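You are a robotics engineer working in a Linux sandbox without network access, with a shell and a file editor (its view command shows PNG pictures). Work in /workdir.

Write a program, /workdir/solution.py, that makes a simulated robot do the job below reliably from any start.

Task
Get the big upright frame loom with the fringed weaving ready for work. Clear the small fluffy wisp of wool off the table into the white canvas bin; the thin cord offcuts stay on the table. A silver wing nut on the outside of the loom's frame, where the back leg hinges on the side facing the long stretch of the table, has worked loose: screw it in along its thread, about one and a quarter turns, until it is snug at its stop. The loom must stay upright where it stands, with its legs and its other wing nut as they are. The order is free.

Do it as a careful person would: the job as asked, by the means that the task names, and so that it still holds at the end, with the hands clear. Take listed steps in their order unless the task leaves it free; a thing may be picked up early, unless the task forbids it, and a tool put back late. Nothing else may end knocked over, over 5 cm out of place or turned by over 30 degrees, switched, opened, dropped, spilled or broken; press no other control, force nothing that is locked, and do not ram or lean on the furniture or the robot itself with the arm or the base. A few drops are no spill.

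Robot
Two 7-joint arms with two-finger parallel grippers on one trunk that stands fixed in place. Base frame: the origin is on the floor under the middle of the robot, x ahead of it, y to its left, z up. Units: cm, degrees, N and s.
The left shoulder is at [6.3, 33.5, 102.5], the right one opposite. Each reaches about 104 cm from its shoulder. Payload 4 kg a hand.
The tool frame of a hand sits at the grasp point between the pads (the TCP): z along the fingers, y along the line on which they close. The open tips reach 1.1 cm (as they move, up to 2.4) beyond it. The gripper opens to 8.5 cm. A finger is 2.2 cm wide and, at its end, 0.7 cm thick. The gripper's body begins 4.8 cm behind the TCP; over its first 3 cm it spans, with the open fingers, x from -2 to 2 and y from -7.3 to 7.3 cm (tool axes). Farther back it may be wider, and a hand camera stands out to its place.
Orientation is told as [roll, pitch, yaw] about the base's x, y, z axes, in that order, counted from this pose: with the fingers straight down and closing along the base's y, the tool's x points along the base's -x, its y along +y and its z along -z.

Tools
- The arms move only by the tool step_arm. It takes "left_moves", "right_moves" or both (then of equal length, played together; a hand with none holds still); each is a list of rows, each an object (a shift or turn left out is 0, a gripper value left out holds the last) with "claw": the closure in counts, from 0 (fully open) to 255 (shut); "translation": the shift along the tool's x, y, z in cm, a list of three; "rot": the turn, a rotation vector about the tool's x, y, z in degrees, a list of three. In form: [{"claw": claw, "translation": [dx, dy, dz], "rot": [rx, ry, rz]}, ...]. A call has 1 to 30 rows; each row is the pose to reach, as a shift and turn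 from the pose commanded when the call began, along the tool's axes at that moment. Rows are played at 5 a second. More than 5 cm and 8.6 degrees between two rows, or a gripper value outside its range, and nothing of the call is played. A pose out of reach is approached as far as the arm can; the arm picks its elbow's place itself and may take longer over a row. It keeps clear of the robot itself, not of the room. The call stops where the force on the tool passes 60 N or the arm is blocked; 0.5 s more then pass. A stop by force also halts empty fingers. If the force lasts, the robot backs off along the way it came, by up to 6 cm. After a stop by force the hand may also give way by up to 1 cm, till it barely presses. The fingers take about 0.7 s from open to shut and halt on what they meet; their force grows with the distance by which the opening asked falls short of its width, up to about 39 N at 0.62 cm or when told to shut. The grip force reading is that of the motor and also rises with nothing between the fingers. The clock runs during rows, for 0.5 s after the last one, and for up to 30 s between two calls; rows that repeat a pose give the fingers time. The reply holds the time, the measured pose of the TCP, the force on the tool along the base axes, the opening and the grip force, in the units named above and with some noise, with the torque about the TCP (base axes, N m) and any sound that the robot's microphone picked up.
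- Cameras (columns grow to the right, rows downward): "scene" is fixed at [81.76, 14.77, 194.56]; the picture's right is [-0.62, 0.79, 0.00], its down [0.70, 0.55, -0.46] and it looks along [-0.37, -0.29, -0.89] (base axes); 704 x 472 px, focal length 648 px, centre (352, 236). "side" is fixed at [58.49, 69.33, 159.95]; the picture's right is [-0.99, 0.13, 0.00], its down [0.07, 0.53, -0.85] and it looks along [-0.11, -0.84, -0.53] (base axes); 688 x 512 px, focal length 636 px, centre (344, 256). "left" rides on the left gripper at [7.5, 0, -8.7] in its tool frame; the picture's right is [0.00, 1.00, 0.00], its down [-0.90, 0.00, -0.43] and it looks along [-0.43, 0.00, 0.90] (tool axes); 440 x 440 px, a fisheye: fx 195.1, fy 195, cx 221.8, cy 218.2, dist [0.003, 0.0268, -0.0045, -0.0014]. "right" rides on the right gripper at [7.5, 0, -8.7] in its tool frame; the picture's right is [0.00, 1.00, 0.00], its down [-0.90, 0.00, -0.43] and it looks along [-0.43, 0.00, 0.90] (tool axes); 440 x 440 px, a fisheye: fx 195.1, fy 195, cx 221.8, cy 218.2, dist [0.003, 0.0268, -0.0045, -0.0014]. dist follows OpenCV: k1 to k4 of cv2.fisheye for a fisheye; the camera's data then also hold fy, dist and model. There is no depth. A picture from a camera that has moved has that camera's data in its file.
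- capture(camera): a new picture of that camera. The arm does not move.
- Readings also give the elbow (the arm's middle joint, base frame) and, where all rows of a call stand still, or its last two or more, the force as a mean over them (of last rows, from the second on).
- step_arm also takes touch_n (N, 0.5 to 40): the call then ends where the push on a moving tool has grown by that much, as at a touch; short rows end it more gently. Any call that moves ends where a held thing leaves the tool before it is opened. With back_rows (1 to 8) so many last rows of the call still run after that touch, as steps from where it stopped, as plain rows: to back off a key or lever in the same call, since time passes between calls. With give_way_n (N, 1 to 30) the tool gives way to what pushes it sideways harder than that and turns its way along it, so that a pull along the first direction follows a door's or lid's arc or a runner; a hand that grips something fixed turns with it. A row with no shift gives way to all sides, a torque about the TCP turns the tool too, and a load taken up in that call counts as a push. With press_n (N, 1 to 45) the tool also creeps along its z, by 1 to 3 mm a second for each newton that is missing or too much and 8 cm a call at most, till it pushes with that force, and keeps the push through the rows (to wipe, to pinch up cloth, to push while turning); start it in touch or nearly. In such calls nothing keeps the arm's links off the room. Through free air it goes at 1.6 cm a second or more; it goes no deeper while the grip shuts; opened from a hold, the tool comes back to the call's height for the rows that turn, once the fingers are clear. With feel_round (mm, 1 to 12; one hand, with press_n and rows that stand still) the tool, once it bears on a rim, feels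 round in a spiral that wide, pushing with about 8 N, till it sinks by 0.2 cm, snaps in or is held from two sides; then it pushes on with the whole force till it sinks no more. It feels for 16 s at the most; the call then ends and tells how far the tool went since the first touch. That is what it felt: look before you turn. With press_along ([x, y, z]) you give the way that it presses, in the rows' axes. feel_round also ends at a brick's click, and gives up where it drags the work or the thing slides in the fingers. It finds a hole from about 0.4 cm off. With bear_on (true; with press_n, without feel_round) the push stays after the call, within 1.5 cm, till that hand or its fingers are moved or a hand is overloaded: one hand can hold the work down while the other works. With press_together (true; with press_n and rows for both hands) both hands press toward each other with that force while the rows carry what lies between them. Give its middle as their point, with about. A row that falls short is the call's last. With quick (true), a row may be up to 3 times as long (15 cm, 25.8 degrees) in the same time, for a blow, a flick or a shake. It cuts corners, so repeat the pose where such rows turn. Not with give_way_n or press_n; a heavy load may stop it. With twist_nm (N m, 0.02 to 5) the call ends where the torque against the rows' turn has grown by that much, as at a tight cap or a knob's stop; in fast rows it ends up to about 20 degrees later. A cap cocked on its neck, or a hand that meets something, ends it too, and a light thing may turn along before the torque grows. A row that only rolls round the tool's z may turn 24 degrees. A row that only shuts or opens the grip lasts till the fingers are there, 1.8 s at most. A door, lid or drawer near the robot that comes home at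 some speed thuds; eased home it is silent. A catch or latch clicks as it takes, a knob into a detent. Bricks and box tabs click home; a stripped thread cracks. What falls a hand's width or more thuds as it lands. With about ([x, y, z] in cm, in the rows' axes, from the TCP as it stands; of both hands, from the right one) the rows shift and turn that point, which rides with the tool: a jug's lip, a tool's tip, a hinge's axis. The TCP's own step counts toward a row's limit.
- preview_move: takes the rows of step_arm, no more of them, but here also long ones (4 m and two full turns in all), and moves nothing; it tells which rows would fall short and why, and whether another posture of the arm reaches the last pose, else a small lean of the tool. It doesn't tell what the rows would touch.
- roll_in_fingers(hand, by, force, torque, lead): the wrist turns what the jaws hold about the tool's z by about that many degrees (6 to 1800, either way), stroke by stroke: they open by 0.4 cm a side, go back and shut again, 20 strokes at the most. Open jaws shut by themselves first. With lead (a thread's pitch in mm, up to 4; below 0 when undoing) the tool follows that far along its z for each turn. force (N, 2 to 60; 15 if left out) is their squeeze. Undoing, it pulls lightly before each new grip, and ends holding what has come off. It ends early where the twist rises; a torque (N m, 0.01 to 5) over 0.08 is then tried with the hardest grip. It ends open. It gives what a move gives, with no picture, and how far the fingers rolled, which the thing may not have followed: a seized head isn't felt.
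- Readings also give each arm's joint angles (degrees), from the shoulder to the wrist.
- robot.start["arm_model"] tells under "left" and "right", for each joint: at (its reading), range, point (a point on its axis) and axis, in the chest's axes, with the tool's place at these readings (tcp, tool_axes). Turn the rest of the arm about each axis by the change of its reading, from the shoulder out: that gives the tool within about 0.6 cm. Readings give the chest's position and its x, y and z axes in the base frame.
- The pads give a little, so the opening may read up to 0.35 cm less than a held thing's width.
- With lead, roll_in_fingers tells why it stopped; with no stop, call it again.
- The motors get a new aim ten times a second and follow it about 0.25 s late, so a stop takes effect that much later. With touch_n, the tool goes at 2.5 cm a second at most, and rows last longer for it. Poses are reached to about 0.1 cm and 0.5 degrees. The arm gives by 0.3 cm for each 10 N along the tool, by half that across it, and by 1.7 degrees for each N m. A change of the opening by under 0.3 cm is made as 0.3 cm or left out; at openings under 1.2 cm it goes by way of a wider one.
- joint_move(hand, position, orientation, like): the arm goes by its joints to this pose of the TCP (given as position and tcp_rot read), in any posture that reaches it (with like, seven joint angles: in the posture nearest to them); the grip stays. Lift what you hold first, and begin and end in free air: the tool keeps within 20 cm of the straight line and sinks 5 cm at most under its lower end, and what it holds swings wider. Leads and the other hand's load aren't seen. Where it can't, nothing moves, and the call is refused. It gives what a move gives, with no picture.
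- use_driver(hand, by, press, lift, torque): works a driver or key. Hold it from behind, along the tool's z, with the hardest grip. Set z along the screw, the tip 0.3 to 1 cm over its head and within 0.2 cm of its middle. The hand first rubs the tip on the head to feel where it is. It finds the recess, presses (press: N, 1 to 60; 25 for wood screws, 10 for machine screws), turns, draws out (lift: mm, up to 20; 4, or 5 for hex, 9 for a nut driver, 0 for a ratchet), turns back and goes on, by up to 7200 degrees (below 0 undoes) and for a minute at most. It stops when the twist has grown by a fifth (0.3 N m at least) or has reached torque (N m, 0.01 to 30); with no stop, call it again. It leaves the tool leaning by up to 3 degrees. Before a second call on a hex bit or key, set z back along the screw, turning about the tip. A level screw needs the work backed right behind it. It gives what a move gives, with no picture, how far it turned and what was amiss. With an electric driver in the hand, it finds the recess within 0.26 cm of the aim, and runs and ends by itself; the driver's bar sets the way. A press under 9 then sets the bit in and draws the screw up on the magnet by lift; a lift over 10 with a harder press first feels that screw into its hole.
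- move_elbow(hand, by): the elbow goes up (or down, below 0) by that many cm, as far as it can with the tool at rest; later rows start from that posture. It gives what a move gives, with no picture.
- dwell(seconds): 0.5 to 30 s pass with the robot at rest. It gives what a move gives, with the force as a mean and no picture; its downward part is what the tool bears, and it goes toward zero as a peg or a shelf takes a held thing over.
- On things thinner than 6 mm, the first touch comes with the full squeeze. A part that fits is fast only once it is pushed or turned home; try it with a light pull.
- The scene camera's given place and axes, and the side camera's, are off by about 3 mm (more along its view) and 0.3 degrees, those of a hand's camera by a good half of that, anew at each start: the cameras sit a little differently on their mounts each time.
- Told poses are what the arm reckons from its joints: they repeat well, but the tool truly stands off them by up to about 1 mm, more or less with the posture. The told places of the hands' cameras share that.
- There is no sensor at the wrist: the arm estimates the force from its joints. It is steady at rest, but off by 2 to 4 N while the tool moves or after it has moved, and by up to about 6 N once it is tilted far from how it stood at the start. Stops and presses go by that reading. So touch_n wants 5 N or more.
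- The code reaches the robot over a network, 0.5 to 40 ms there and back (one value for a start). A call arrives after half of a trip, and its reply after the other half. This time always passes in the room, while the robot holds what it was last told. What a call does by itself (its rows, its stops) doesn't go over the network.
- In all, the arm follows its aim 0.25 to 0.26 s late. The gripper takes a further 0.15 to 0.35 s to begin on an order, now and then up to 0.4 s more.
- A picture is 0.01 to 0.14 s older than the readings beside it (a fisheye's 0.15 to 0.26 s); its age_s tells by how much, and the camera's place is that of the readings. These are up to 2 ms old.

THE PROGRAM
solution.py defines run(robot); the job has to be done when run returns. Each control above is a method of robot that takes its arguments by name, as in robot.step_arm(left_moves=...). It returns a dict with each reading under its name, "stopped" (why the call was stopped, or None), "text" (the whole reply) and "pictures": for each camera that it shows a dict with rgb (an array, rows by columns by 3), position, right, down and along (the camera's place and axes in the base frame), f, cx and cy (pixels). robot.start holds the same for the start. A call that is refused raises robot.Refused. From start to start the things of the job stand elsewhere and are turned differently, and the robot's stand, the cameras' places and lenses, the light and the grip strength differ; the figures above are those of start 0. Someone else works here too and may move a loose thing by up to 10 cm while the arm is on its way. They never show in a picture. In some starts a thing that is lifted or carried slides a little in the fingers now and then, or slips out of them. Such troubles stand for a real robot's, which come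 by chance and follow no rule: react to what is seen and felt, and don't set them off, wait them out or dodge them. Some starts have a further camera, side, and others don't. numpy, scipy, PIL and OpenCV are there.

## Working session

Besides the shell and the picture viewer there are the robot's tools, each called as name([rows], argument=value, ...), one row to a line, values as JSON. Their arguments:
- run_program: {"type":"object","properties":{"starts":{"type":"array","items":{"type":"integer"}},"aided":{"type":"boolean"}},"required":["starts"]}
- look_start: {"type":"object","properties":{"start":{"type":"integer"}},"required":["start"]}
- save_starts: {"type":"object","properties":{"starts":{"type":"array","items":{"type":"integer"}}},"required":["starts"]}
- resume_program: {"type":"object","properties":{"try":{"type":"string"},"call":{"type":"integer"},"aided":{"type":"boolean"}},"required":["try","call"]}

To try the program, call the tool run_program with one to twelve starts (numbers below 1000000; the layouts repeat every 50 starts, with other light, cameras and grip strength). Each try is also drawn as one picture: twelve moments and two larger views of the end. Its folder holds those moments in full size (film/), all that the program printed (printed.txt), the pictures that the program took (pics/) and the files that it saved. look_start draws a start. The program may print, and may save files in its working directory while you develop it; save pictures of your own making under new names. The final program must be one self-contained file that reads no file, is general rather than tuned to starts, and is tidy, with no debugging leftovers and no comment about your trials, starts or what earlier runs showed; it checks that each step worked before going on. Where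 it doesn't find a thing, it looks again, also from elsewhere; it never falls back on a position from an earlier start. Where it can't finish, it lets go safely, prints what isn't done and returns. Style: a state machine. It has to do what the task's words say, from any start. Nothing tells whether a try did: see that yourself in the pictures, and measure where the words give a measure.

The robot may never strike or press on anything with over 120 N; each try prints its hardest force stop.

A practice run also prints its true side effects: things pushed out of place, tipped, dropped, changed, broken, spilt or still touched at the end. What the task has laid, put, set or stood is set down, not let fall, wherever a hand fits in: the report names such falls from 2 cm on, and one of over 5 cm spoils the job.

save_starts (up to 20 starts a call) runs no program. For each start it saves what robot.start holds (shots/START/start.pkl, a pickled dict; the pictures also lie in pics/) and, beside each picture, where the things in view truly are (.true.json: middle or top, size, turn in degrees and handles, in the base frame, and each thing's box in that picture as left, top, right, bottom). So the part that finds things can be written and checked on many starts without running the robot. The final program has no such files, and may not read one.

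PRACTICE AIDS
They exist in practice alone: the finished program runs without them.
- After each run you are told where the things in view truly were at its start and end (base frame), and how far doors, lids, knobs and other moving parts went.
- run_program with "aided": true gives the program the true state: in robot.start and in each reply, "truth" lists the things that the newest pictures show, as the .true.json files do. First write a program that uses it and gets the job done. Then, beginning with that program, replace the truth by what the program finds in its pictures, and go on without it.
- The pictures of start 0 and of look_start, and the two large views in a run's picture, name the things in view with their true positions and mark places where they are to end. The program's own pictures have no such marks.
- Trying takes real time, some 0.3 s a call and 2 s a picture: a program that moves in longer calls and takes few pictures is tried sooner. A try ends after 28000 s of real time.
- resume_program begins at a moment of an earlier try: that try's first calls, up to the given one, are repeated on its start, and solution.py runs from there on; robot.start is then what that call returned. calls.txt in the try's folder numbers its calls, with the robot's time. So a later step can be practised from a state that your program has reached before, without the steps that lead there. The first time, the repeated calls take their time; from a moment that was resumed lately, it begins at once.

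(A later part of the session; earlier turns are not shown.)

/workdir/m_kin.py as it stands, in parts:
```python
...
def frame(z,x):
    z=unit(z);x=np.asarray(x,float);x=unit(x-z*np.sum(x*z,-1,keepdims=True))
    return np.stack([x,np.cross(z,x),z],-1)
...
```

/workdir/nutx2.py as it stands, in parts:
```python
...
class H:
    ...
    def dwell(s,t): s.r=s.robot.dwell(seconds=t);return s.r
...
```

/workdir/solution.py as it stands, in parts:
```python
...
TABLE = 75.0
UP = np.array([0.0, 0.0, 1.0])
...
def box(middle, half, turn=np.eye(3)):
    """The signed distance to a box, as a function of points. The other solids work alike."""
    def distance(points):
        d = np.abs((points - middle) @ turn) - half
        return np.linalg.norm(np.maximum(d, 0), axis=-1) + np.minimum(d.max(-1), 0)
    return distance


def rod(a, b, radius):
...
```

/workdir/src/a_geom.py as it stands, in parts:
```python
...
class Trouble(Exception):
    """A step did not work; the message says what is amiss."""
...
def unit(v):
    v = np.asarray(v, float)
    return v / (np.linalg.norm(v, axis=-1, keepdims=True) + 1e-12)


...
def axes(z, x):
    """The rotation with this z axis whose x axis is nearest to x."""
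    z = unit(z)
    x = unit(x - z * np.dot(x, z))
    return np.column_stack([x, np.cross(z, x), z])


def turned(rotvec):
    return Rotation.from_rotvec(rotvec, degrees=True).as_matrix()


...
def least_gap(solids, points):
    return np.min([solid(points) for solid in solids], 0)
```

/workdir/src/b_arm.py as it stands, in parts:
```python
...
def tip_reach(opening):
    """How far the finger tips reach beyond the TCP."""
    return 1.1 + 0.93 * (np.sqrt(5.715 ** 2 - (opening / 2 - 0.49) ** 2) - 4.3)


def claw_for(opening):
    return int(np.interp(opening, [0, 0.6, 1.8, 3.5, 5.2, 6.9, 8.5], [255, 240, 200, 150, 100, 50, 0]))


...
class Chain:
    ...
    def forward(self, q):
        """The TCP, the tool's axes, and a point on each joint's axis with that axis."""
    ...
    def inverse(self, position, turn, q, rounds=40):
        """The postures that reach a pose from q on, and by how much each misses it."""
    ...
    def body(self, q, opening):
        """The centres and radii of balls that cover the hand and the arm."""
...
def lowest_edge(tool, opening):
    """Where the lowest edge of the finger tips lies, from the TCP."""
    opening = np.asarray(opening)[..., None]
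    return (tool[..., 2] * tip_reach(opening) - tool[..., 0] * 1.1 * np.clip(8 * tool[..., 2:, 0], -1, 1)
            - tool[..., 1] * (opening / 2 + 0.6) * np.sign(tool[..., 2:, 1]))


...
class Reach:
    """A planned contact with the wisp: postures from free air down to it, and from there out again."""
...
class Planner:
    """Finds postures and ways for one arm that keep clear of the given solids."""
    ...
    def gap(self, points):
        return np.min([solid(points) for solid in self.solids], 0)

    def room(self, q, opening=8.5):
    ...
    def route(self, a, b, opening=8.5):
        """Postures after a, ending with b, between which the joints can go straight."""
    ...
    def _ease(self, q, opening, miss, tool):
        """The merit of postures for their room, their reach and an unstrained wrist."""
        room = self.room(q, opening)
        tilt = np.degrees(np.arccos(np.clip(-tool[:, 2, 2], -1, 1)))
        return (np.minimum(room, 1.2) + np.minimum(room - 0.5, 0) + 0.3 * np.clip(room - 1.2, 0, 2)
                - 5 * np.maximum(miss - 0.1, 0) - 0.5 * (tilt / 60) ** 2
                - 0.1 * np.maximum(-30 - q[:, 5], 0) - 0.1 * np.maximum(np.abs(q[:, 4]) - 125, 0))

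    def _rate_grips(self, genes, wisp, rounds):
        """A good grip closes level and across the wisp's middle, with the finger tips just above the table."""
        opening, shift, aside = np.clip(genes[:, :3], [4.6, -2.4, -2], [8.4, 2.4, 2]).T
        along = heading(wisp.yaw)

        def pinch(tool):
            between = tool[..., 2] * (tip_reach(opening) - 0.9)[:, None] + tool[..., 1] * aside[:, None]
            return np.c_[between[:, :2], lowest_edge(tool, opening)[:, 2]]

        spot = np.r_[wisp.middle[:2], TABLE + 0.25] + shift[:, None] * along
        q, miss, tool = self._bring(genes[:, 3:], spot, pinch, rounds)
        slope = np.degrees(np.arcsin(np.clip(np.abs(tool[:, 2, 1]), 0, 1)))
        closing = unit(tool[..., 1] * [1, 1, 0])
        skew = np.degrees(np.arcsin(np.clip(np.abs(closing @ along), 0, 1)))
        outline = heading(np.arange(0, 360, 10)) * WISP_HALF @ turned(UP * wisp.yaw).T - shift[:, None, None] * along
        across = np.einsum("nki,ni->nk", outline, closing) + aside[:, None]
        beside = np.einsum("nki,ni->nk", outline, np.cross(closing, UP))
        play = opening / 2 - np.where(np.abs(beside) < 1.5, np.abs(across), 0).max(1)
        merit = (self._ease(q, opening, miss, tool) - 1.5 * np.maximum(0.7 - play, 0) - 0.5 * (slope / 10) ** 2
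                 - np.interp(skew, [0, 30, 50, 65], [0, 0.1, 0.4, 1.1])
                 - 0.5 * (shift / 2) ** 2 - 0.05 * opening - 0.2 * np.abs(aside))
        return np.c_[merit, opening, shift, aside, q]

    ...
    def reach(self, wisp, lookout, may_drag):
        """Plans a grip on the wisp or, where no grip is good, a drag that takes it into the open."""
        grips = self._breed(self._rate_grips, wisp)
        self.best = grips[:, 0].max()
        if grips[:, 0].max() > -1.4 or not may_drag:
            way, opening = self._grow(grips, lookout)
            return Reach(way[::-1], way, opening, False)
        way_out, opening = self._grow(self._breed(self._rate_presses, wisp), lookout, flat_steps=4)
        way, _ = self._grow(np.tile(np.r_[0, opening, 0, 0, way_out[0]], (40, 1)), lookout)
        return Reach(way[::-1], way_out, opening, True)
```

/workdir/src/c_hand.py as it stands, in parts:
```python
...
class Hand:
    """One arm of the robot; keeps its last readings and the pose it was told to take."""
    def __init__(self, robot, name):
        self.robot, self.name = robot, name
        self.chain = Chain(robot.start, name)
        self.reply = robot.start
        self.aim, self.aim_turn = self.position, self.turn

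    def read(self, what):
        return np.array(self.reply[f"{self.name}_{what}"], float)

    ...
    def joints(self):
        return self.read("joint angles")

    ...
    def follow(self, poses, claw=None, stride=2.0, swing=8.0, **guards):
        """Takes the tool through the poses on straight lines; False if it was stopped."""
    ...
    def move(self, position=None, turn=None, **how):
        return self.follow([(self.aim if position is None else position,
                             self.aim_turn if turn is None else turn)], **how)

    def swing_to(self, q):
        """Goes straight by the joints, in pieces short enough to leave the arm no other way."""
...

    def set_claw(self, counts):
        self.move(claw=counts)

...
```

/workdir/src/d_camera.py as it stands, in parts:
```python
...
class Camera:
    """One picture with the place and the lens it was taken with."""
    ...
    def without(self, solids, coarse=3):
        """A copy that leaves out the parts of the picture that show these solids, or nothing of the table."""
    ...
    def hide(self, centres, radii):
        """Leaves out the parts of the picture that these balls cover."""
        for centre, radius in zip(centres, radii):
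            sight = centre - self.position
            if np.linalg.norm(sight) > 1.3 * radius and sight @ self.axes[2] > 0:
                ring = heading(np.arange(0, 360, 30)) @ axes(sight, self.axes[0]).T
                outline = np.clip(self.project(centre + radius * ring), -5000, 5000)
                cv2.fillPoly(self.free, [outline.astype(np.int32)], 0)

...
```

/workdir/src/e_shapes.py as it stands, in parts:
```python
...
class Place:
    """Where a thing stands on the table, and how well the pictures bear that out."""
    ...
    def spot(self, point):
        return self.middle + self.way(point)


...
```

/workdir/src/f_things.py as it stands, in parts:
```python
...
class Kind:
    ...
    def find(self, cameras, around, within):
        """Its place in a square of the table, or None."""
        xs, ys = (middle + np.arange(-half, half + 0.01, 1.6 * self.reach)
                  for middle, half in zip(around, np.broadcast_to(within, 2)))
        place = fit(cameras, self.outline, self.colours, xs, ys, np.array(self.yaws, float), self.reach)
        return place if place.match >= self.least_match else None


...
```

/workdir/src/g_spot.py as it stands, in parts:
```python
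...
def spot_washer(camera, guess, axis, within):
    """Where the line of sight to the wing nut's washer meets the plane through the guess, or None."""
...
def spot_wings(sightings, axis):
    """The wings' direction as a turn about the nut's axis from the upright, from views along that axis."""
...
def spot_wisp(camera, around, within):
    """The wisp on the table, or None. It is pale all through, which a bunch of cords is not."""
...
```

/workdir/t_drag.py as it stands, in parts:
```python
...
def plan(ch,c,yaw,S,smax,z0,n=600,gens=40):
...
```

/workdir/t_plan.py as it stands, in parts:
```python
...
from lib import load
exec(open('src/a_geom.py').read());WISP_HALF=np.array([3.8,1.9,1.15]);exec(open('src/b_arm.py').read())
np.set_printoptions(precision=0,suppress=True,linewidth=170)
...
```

```bash
cd /workdir; python3 - <<'E'
s=open('src/b_arm.py').read()
s=s.replace('''        return np.min([solid(points) for solid in self.solids], 0)
''','''        return least_gap(self.solids, points)
''')
s=s.replace('''        merit = (self._ease(q, opening, miss, tool) - 1.5 * np.maximum(0.7 - play, 0) - 0.5 * (slope / 10) ** 2
''','''        litter = wisp.litter - (spot - aside[:, None] * closing)[:, None]
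        near = np.minimum(opening[:, None] / 2 + 1.3 - np.abs(np.einsum("nki,ni->nk", litter, closing)),
                          1.8 - np.abs(np.einsum("nki,ni->nk", litter, np.cross(closing, UP))))
        merit = (self._ease(q, opening, miss, tool) - 1.5 * np.maximum(0.7 - play, 0) - 0.5 * (slope / 10) ** 2
                 - 1.2 * np.tanh(np.clip(near, 0, 1).sum(1) / 4)
''')
s=s.replace('''        self.best = grips[:, 0].max()
''','')
s=s.replace('''            return Reach(way[::-1], way, opening, False)''','''            return Reach(way[::-1], way, opening, False)''')
s+='''
    def lowering(self, spot, held, opening, seed, count=500):
        """The postures from which, and down to which, the held wisp is lowered as level as may be onto a spot.

        held gives the wisp's axes and middle in the tool's frame.
        """
        wisp_axes, wisp_middle = held
        away = unit((spot - self.chain.points[1]) * [1, 1, 0])
        lean = unit(0.4 * away - UP + self.dice.normal(0, 0.3, (count, 3)) * [1, 1, 0])
        turn = np.array([axes(z, x) for z, x in zip(lean, self.dice.normal(size=(count, 3)))])
        tcp = spot - turn @ wisp_middle
        high, high_miss = self.chain.inverse(tcp + 15 * UP, turn, np.tile(seed, (count, 1)))
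        low, low_miss = self.chain.inverse(tcp, turn, high, 12)
        ends = spot + np.array([-2.2, 2.2])[:, None, None] * (turn @ wisp_axes[:, 0])
        room = np.min([self.room(low, opening), self.room(high, opening), self.gap(ends).min(0) - 1], 0)
        tilts = np.abs((turn @ wisp_axes)[:, 2, :2])
        merit = (np.minimum(room, 2.5) - tilts @ [3, 1] - 10 * (high_miss + low_miss)
                 - np.linalg.norm(high - seed, axis=1) / 150 - 0.1 * np.maximum(25 - high[:, 3], 0))
        best = merit.argmax()
        if max(high_miss[best], low_miss[best]) > 0.3 or room[best] < 0:
            raise Trouble("the hand finds no way into the bin")
        return high[best], low[best]
'''
open('src/b_arm.py','w').write(s)

s=open('src/c_hand.py').read()
s=s.replace('''        self.aim, self.aim_turn = self.position, self.turn

    def read''','''        self.aim, self.aim_turn = self.position, self.turn
        self.way_out = []

    def read''')
s=s[:s.index('    def set_claw')]+'''    def poses(self, postures):
        return list(zip(*self.chain.forward(postures)[:2]))

    def match_elbow(self, q):
        """Swings the elbow to the height that it has in this posture."""
        wanted, elbow = self.chain.forward(np.array([q, self.joints]))[2][:, 3, 2]
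        if abs(wanted - elbow) > 0.5:
            self.reply = self.robot.move_elbow(hand=self.name, by=float(wanted - elbow))

    def roll(self, by, swing=8.0):
        """Turns the tool about its own z."""
        return self.follow([(self.aim, self.aim_turn @ turned(UP * by * k / 4)) for k in range(1, 5)]
                           if abs(by) > 90 else [(self.aim, self.aim_turn @ turned(UP * by))], swing=swing)

    def open_to(self, opening):
        self.move(claw=claw_for(opening))

    def back_out(self):
        """Takes the tool along its noted way out, from the pose that lies nearest."""
        for _ in range(4):
            if self.way_out:
                nearest = np.argmin([np.linalg.norm(position - self.aim) for position, _ in self.way_out])
                if self.follow(self.way_out[min(nearest + 1, len(self.way_out) - 1):]):
                    self.way_out = []
        if self.way_out:
            raise Trouble(f"the {self.name} hand cannot back out")

    def wait(self, seconds=0.5):
        self.reply = self.robot.dwell(seconds=seconds)

    def solids(self):
        centres, radii = self.chain.body(self.joints[None], self.opening)
        return [rod(centre, centre, radius + 2) for centre, radius in zip(centres[0], radii) if radius >= 4]

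    def mask(self, camera):
        """Leaves this arm out of a picture."""
        centres, radii = self.chain.body(self.joints[None], self.opening)
        tcp, tool = (x[0] for x in self.chain.forward(self.joints[None])[:2])
        centres = (centres[0] - tcp) @ tool @ self.turn.T + self.position
        far_enough = np.linalg.norm(centres - camera.position, axis=1) > 1.7 * radii
        camera.hide(centres[far_enough], radii[far_enough])
        return camera

    def look(self):
        self.wait()
        return self.mask(Camera(self.robot.capture(camera=self.name)["pictures"][self.name]))
'''
open('src/c_hand.py','w').write(s)
s=open('src/d_camera.py').read()
s=s.replace("if np.linalg.norm(sight) > 1.3 * radius and sight @ self.axes[2] > 0:","if sight @ self.axes[2] > 0.3 * np.linalg.norm(sight):")
open('src/d_camera.py','w').write(s)
E
cat > src/h_job.py <<'E'


# ---------------------------------------------------------------- the job

LEFT_PARKED = np.array([-45.0, 16, -15, 53, 4, 105, 137])
LEFT_AT_NUT = np.array([4.0, 48, -28, 84, -90, 59, 133])
LEFT_LOOKING = np.array([10.0, 20, -15, 80, 0, 50, 0])
RIGHT_AT_BAR = np.array([-12.0, 0, 61, 99, -68, 71, 92])
RIGHT_LOOKING = np.array([58.0, 51, 71, 45, -39, 77, -20])
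TRUNK = [box(np.array([5, 0, 87]), [11, 42, 3]), rod(90 * UP, 160 * UP, 4)]

# Where a hand stands, and where it points, to look around; both in the loom's frame.
SURVEYS = [([2, 20, 124], [0.55, -0.55, -0.65]), ([0, 34, 126], [0.65, 0.05, -0.75])]
LOOKOUTS = [([8, 15, 110], [0.5, -0.05, -0.85]), ([20, 9, 108], [0.62, -0.1, -0.78]),
            ([12, 12, 116], [0.6, -0.35, -0.72]), ([-2, 22, 114], [0.4, 0.2, -0.9])]

NUT_TURN = 450.0
WING_PLAY = 16.0
NUT_JOB, WISP_JOB = "the wing nut is not screwed home", "the wisp is not in the bin"


class Job:
    """The state machine: each state does one step, checks it and returns the state that follows."""

    def __init__(self, robot):
        self.robot = robot
        self.left, self.right = Hand(robot, "left"), Hand(robot, "right")
        self.undone = {NUT_JOB: "it was not begun", WISP_JOB: "it was not begun"}
        self.part, self.tries = NUT_JOB, Counter()
        self.places, self.surveys = {}, []
        self.hold = self.nut = self.wings = None
        self.nut_turned = 0.0
        self.lookout = self.wisp = self.plan = self.held = None

    def run(self):
        state = self.survey
        while state:
            try:
                state = state()
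            except (Trouble, self.robot.Refused) as trouble:
                state = self.after_trouble(state, trouble)
        for part, why in self.undone.items():
            print(f"Not done: {part} ({why}).")

    def after_trouble(self, state, trouble):
        """Goes on with letting go, and then with whatever can still be done."""
        if self.part in self.undone:
            self.undone[self.part] = str(trouble)
        if state == self.finish:
            return None
        if self.part == WISP_JOB or "loom" not in self.places:
            return self.finish
        return self.leave_loom if state != self.leave_loom else self.finish

    def count_try(self, what, most):
        self.tries[what] += 1
        if self.tries[what] > most:
            raise Trouble(f"{most} tries to {what} failed")

    # ---- helpers

    @property
    def loom(self):
        return self.places["loom"]

    def solids(self, but=()):
        return TRUNK + [solid for name, place in self.places.items() if name not in but
                        for solid in KINDS[name].solids(place)]

    def planner(self, hand, but=(), extra=()):
        other = self.left if hand is self.right else self.right
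        return Planner(hand.chain, self.solids(but) + list(extra), other.solids(), self.tries.total())

    def posture(self, hand, position, turn, seed):
        q, miss = hand.chain.inverse(position, turn, seed[None])
        if miss[0] > 0.3 or self.planner(hand).room(q)[0] < 2:
            raise Trouble(f"the {hand.name} hand cannot stand at {position.round()}")
        return q[0]

    def travel(self, hand, q):
        for posture in self.planner(hand).route(hand.joints, q):
            hand.swing_to(posture)

    def views_from(self, hand, stands, seed):
        """Takes the hand to each of the stands that it can reach, and gives its picture from there."""
        for position, pointing in stands:
            try:
                q = self.posture(hand, self.loom.spot(position), axes(self.loom.way(pointing), UP), seed)
            except Trouble:
                continue
            self.travel(hand, q)
            yield hand.look()

    def fixed_views(self, pictures=None):
        """The pictures of the fixed cameras, without the arms."""
        names = [name for name in ("scene", "side") if name in self.robot.start["pictures"]]
        pictures = pictures or {name: self.robot.capture(camera=name)["pictures"][name] for name in names}
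        return [self.left.mask(self.right.mask(Camera(pictures[name]))) for name in names]

    def locate(self, name, cameras, around=(70, -10), within=(40, 70)):
        place = KINDS[name].find(cameras, around, within)
        if place:
            self.places[name] = place
        return place

    # ---- states: the wing nut

    def survey(self):
        """Finds the loom and what stands near it."""
        pictures = self.robot.start["pictures"]
        self.surveys = self.fixed_views(pictures) + [hand.mask(Camera(pictures[hand.name]))
                                                     for hand in (self.left, self.right)]
        for turn_away in (0, 25, 50):
            if turn_away:
                self.left.swing_to(self.left.joints - [25, 0, 0, 0, 0, 0, 0])
                self.surveys = self.fixed_views() + [self.left.look(), self.right.look()]
            if self.locate("loom", self.surveys, (60, -20), (25, 30)):
                for name in ("bin", "rope ball", "spool"):
                    self.locate(name, self.surveys, (65, 10), (35, 50))
                return self.steady_loom
        raise Trouble("the loom is not to be seen")

    def steady_loom(self):
        """Holds the loom by its far side bar, since its legs splay at a light push.

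        The inner finger has to slip in between the bar and the warp. Two pictures with the
        wrist rolled half a turn between them cancel the error in the camera's mount.
        """
        self.count_try("take hold of the loom", 3)
        hand, front = self.right, self.loom.way(FRONT)
        guess = self.loom.spot(HOLD)
        self.travel(hand, self.posture(hand, guess + (9 + self.tries["take hold of the loom"]) * front,
                                       axes(-front, self.loom.way(LEAN)), RIGHT_AT_BAR))
        hand.open_to(8.5)
        found = []
        for roll in (-180, 180):
            found.append(replace(FAR_BAR, yaws=[self.loom.yaw]).find([hand.look()], guess[:2], (3.5, 2.5)))
            hand.roll(roll, swing=20)
        if not all(found) or np.any(np.abs(found[0].middle - found[1].middle) > [2.5, 0.9, 1]):
            return self.steady_loom
        self.hold = (found[0].middle + found[1].middle) / 2 + HOLD[2] * UP
        self.fix_loom(self.loom.middle)
        front = self.loom.way(FRONT)
        hand.way_out = [(self.hold + out * front, axes(-front, self.loom.way(LEAN))) for out in (0.7, 5, 10)]
        hand.follow([hand.way_out[1]], claw=claw_for(2.7))
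        hand.follow([hand.way_out[0]], stride=0.5)
        hand.move(claw=255)
        if 1.6 < hand.opening < 2.4:
            return self.find_nut
        hand.open_to(2.7)
        hand.back_out()
        return self.steady_loom

    def fix_loom(self, origin):
        """Sets the loom's place from a point below its wing nut and the point where it is held."""
        span = self.hold - origin
        self.places["loom"] = Place(origin * [1, 1, 0],
                                    np.degrees(np.arctan2(span[0], -span[1]) - np.arctan2(HOLD[0], -HOLD[1])))

    def find_nut(self):
        """Measures the nut from four sides, which also tells the error in the camera's mount."""
        self.count_try("find the wing nut", 4)
        hand, axis = self.left, self.loom.way(LEFT)
        guess, upright = self.loom.spot(HINGE), axes(-axis, UP)
        if not hand.way_out:
            self.travel(hand, self.posture(hand, guess + 10 * axis, upright, LEFT_AT_NUT))
        hand.way_out = []
        hand.move(guess + 6 * axis)
        hand.roll(self.roll_of_upright() - hand.joints[6], swing=20)
        rows, sides, sightings = [], [], []
        for roll, rise in ((0, 0), (0, -7), (-180, 0), (0, 7)):
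            if roll:
                hand.move(guess + 5 * axis)
                hand.roll(roll, swing=20)
            hand.move(guess + (3.5 + 0.7 * self.tries["find the wing nut"]) * axis + rise * UP, claw=0)
            hand.way_out = [(guess + 12 * axis, hand.aim_turn)]
            camera = hand.look()
            washer = spot_washer(camera, guess, axis, 1.2 if rows else 2.8)
            if washer is None:
                return self.find_nut
            guess = guess if rows else washer
            off_line = np.eye(3) - np.outer(*[unit(washer - camera.position)] * 2)
            rows.append(off_line @ np.c_[np.eye(3), -hand.turn[:, :2]])
            sides.append(off_line @ camera.position)
            sightings += [(camera, washer)] if rise else []
        solved, misfit = np.linalg.lstsq(np.vstack(rows), np.hstack(sides), rcond=None)[:2]
        self.nut = solved[:3] - 0.15 * axis
        if np.sqrt(misfit[0]) > 0.25 or abs(self.nut[2] - HINGE[2]) > 3:
            return self.find_nut
        self.fix_loom(self.nut)
        self.wings = -spot_wings(sightings, axis)
        return self.turn_nut

    def roll_of_upright(self):
        """The reading of the left wrist's last joint at which its camera would be upright."""
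        lean = self.left.turn.T @ UP
        return (self.left.joints[6] + np.degrees(np.arctan2(lean[1], lean[0])) + 60) % 360 - 60

    def turn_nut(self):
        """One stroke: grips the wings and turns them, till the wrist ends or the nut's stop pries the jaws apart."""
        self.count_try("turn the wing nut", 8)
        hand, axis = self.left, self.loom.way(LEFT)
        upright = self.roll_of_upright()
        roll = (self.wings + upright + 160) % 180 - 160 - upright
        hand.move(self.nut + 5.5 * axis, claw=claw_for(2.4))
        hand.roll(roll + upright - hand.joints[6], swing=20)
        hand.way_out = [(self.nut + 12 * axis, axes(-axis, UP) @ turned(UP * roll))]
        hand.move(self.nut + 5 * axis, hand.way_out[0][1])
        hand.move(self.nut + 2.85 * axis, stride=0.7)
        hand.move(claw=255)
        gripped, stroke = hand.opening, 0.0
        on_wings, pried = 0.6 < gripped < 1.25, False
        while on_wings and not pried and stroke < 185 and roll + stroke + upright < 160:
            step = 37 if self.nut_turned + stroke < NUT_TURN - 90 else 6
            step = min(step, 166 - (roll + stroke + upright))
            on_wings = hand.roll(step, swing=8 if step > 8 else 3) and hand.opening > 0.5
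            stroke += step
            pried = hand.opening > gripped + 0.45
        if stroke:
            lag = WING_PLAY + (10 if pried else 0)
            self.nut_turned += max(stroke - lag, 0)
            self.wings = roll + stroke - lag
            hand.roll(-lag * 0.75, swing=4)
        hand.open_to(3.2)
        hand.way_out = [(self.nut + 12 * axis, hand.aim_turn)]
        hand.move(self.nut + 5.5 * axis)
        if not on_wings:
            return self.find_nut
        return self.check_nut if pried else self.turn_nut

    def check_nut(self):
        """Sees how far the wings have really come; a stop well before the whole turn is tried again."""
        hand, axis = self.left, self.loom.way(LEFT)
        hand.move(self.nut + 4.5 * axis - 7 * hand.aim_turn[:, 0], claw=0)
        camera = hand.look()
        washer = spot_washer(camera, self.nut, axis, 1.2)
        if washer is not None:
            ahead = (-spot_wings([(camera, washer)], axis) - self.wings + 90) % 180 - 90
            self.wings, self.nut_turned = self.wings + ahead, self.nut_turned + ahead
        self.tries["stop"] += 1
        if self.nut_turned < NUT_TURN - 25 and self.tries["stop"] < 3:
            return self.turn_nut
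        if self.nut_turned < NUT_TURN - 90:
            raise Trouble(f"it sticks after {self.nut_turned:.0f} degrees")
        del self.undone[NUT_JOB]
        return self.leave_loom

    def leave_loom(self):
        """Lets go with the left hand first, as the right one still steadies the loom."""
        for hand, opening in ((self.left, 3.2), (self.right, 2.7)):
            if hand.opening < opening - 0.3:
                hand.open_to(opening)
            hand.back_out()
        self.part = WISP_JOB
        return self.look_around

    # ---- states: the wisp

    def look_around(self):
        """Finds the rest of what stands in the way, and parks the left arm."""
        if self.nut is not None:
            self.left.roll(self.roll_of_upright() - self.left.joints[6], swing=20)
        self.left.open_to(8.5)
        self.surveys += self.views_from(self.left, SURVEYS, LEFT_LOOKING)
        self.travel(self.left, LEFT_PARKED)
        self.surveys += self.fixed_views()
        for name in KINDS:
            if name not in self.places:
                self.locate(name, [camera.without(self.solids()) for camera in self.surveys])
        return self.find_wisp

    def find_wisp(self):
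        """Looks for the wisp from above the table, and for what else may have been moved."""
        self.count_try("pick up the wisp", 8)
        around, within = self.loom.spot([16, 12, 0])[:2], (31, 42)
        self.lookout = None
        for camera in self.views_from(self.right, LOOKOUTS, RIGHT_LOOKING):
            if self.lookout is None:
                self.lookout = self.right.joints
                for name in ("bin", "rope ball", "spool"):
                    if name in self.places:
                        self.locate(name, [camera], self.places[name].middle[:2], 12)
            self.wisp = spot_wisp(camera.without(self.solids()), around, within)
            if self.wisp:
                return self.reach_wisp
        for camera in self.fixed_views():
            self.wisp = spot_wisp(camera.without(self.solids()), around, within)
            if self.wisp and self.lookout is not None:
                return self.reach_wisp
        raise Trouble("it is not to be seen on the table")

    def reach_wisp(self):
        """Takes the hand to just short of the wisp, and looks whether it still lies as planned for."""
        hand = self.right
        self.plan = plan = self.planner(hand).reach(self.wisp, self.lookout, self.tries["drag"] < 3)
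        self.travel(hand, self.lookout)
        hand.open_to(plan.opening)
        hand.swing_to(plan.way_in[0])
        hand.way_out = hand.poses(plan.way_in[::-1])
        for first in range(0, len(plan.way_in) - 4, 4):
            hand.match_elbow(plan.way_in[first])
            if not hand.follow(hand.poses(plan.way_in[:-3][first + 1:first + 5]), touch_n=12):
                return self.withdraw
        hand.match_elbow(plan.way_in[-4])
        seen = spot_wisp(hand.look().without(self.solids()), self.wisp.middle[:2], 12)
        if seen is None or np.linalg.norm(seen.middle - self.wisp.middle) > 1.5:
            return self.withdraw
        if not hand.follow(hand.poses(plan.way_in[-3:]), stride=1, touch_n=12):
            return self.withdraw
        hand.way_out = hand.poses(plan.way_out)
        return self.drag_wisp if plan.drags else self.grip_wisp

    def withdraw(self):
        self.right.back_out()
        return self.find_wisp

    def drag_wisp(self):
        self.tries["drag"] += 1
        self.right.follow(self.right.way_out[1:5], stride=1)
        return self.withdraw

    def grip_wisp(self):
        """Shuts the jaws in stages, keeping their tips just above the table, and lifts."""
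        hand, opening = self.right, self.plan.opening
        start, turn = hand.aim, hand.aim_turn
        for width in (*np.linspace(opening, 3.4, int((opening - 3.4) / 1.3) + 2)[1:], 2.6):
            position = start - turn[:, 2] * (tip_reach(width) - tip_reach(opening))
            position[2] = TABLE + 0.15 - lowest_edge(turn, width)[2]
            hand.move(position, claw=claw_for(width) if width > 3 else 255)
        hand.move(claw=255)
        self.held = turn.T @ turned(UP * self.wisp.yaw), turn.T @ (self.wisp.middle - hand.aim)
        self.held[1][1] = 0
        if not self.holds_wisp():
            hand.move(hand.aim + 0.8 * UP, claw=claw_for(min(opening, 5)))
        hand.back_out()
        return self.carry_wisp if self.holds_wisp() else self.find_wisp

    def holds_wisp(self):
        return 0.6 < self.right.opening < 4.4 and self.right.read("grasp_force") > 8

    def carry_wisp(self):
        """Takes the wisp over the bin, which is sought anew from there in case it has been moved."""
        hand = self.right
        self.travel(hand, self.lookout)
        for _ in range(3):
            cameras = [hand.look()] + self.fixed_views()
            before = self.places.get("bin")
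            bin_place = self.locate("bin", cameras, *((before.middle[:2], 14) if before else ()))
            if not self.holds_wisp():
                return self.find_wisp
            if bin_place is None:
                self.travel(hand, hand.joints + [0, -6, 0, 0, 0, 0, 0])
            elif self.lowering is not None and np.linalg.norm(bin_place.middle - before.middle) < 1.5:
                return self.set_down
            else:
                self.plan_lowering(bin_place, cameras)
        raise Trouble("the bin is not to be found")
E
```

```text
(no output)
```

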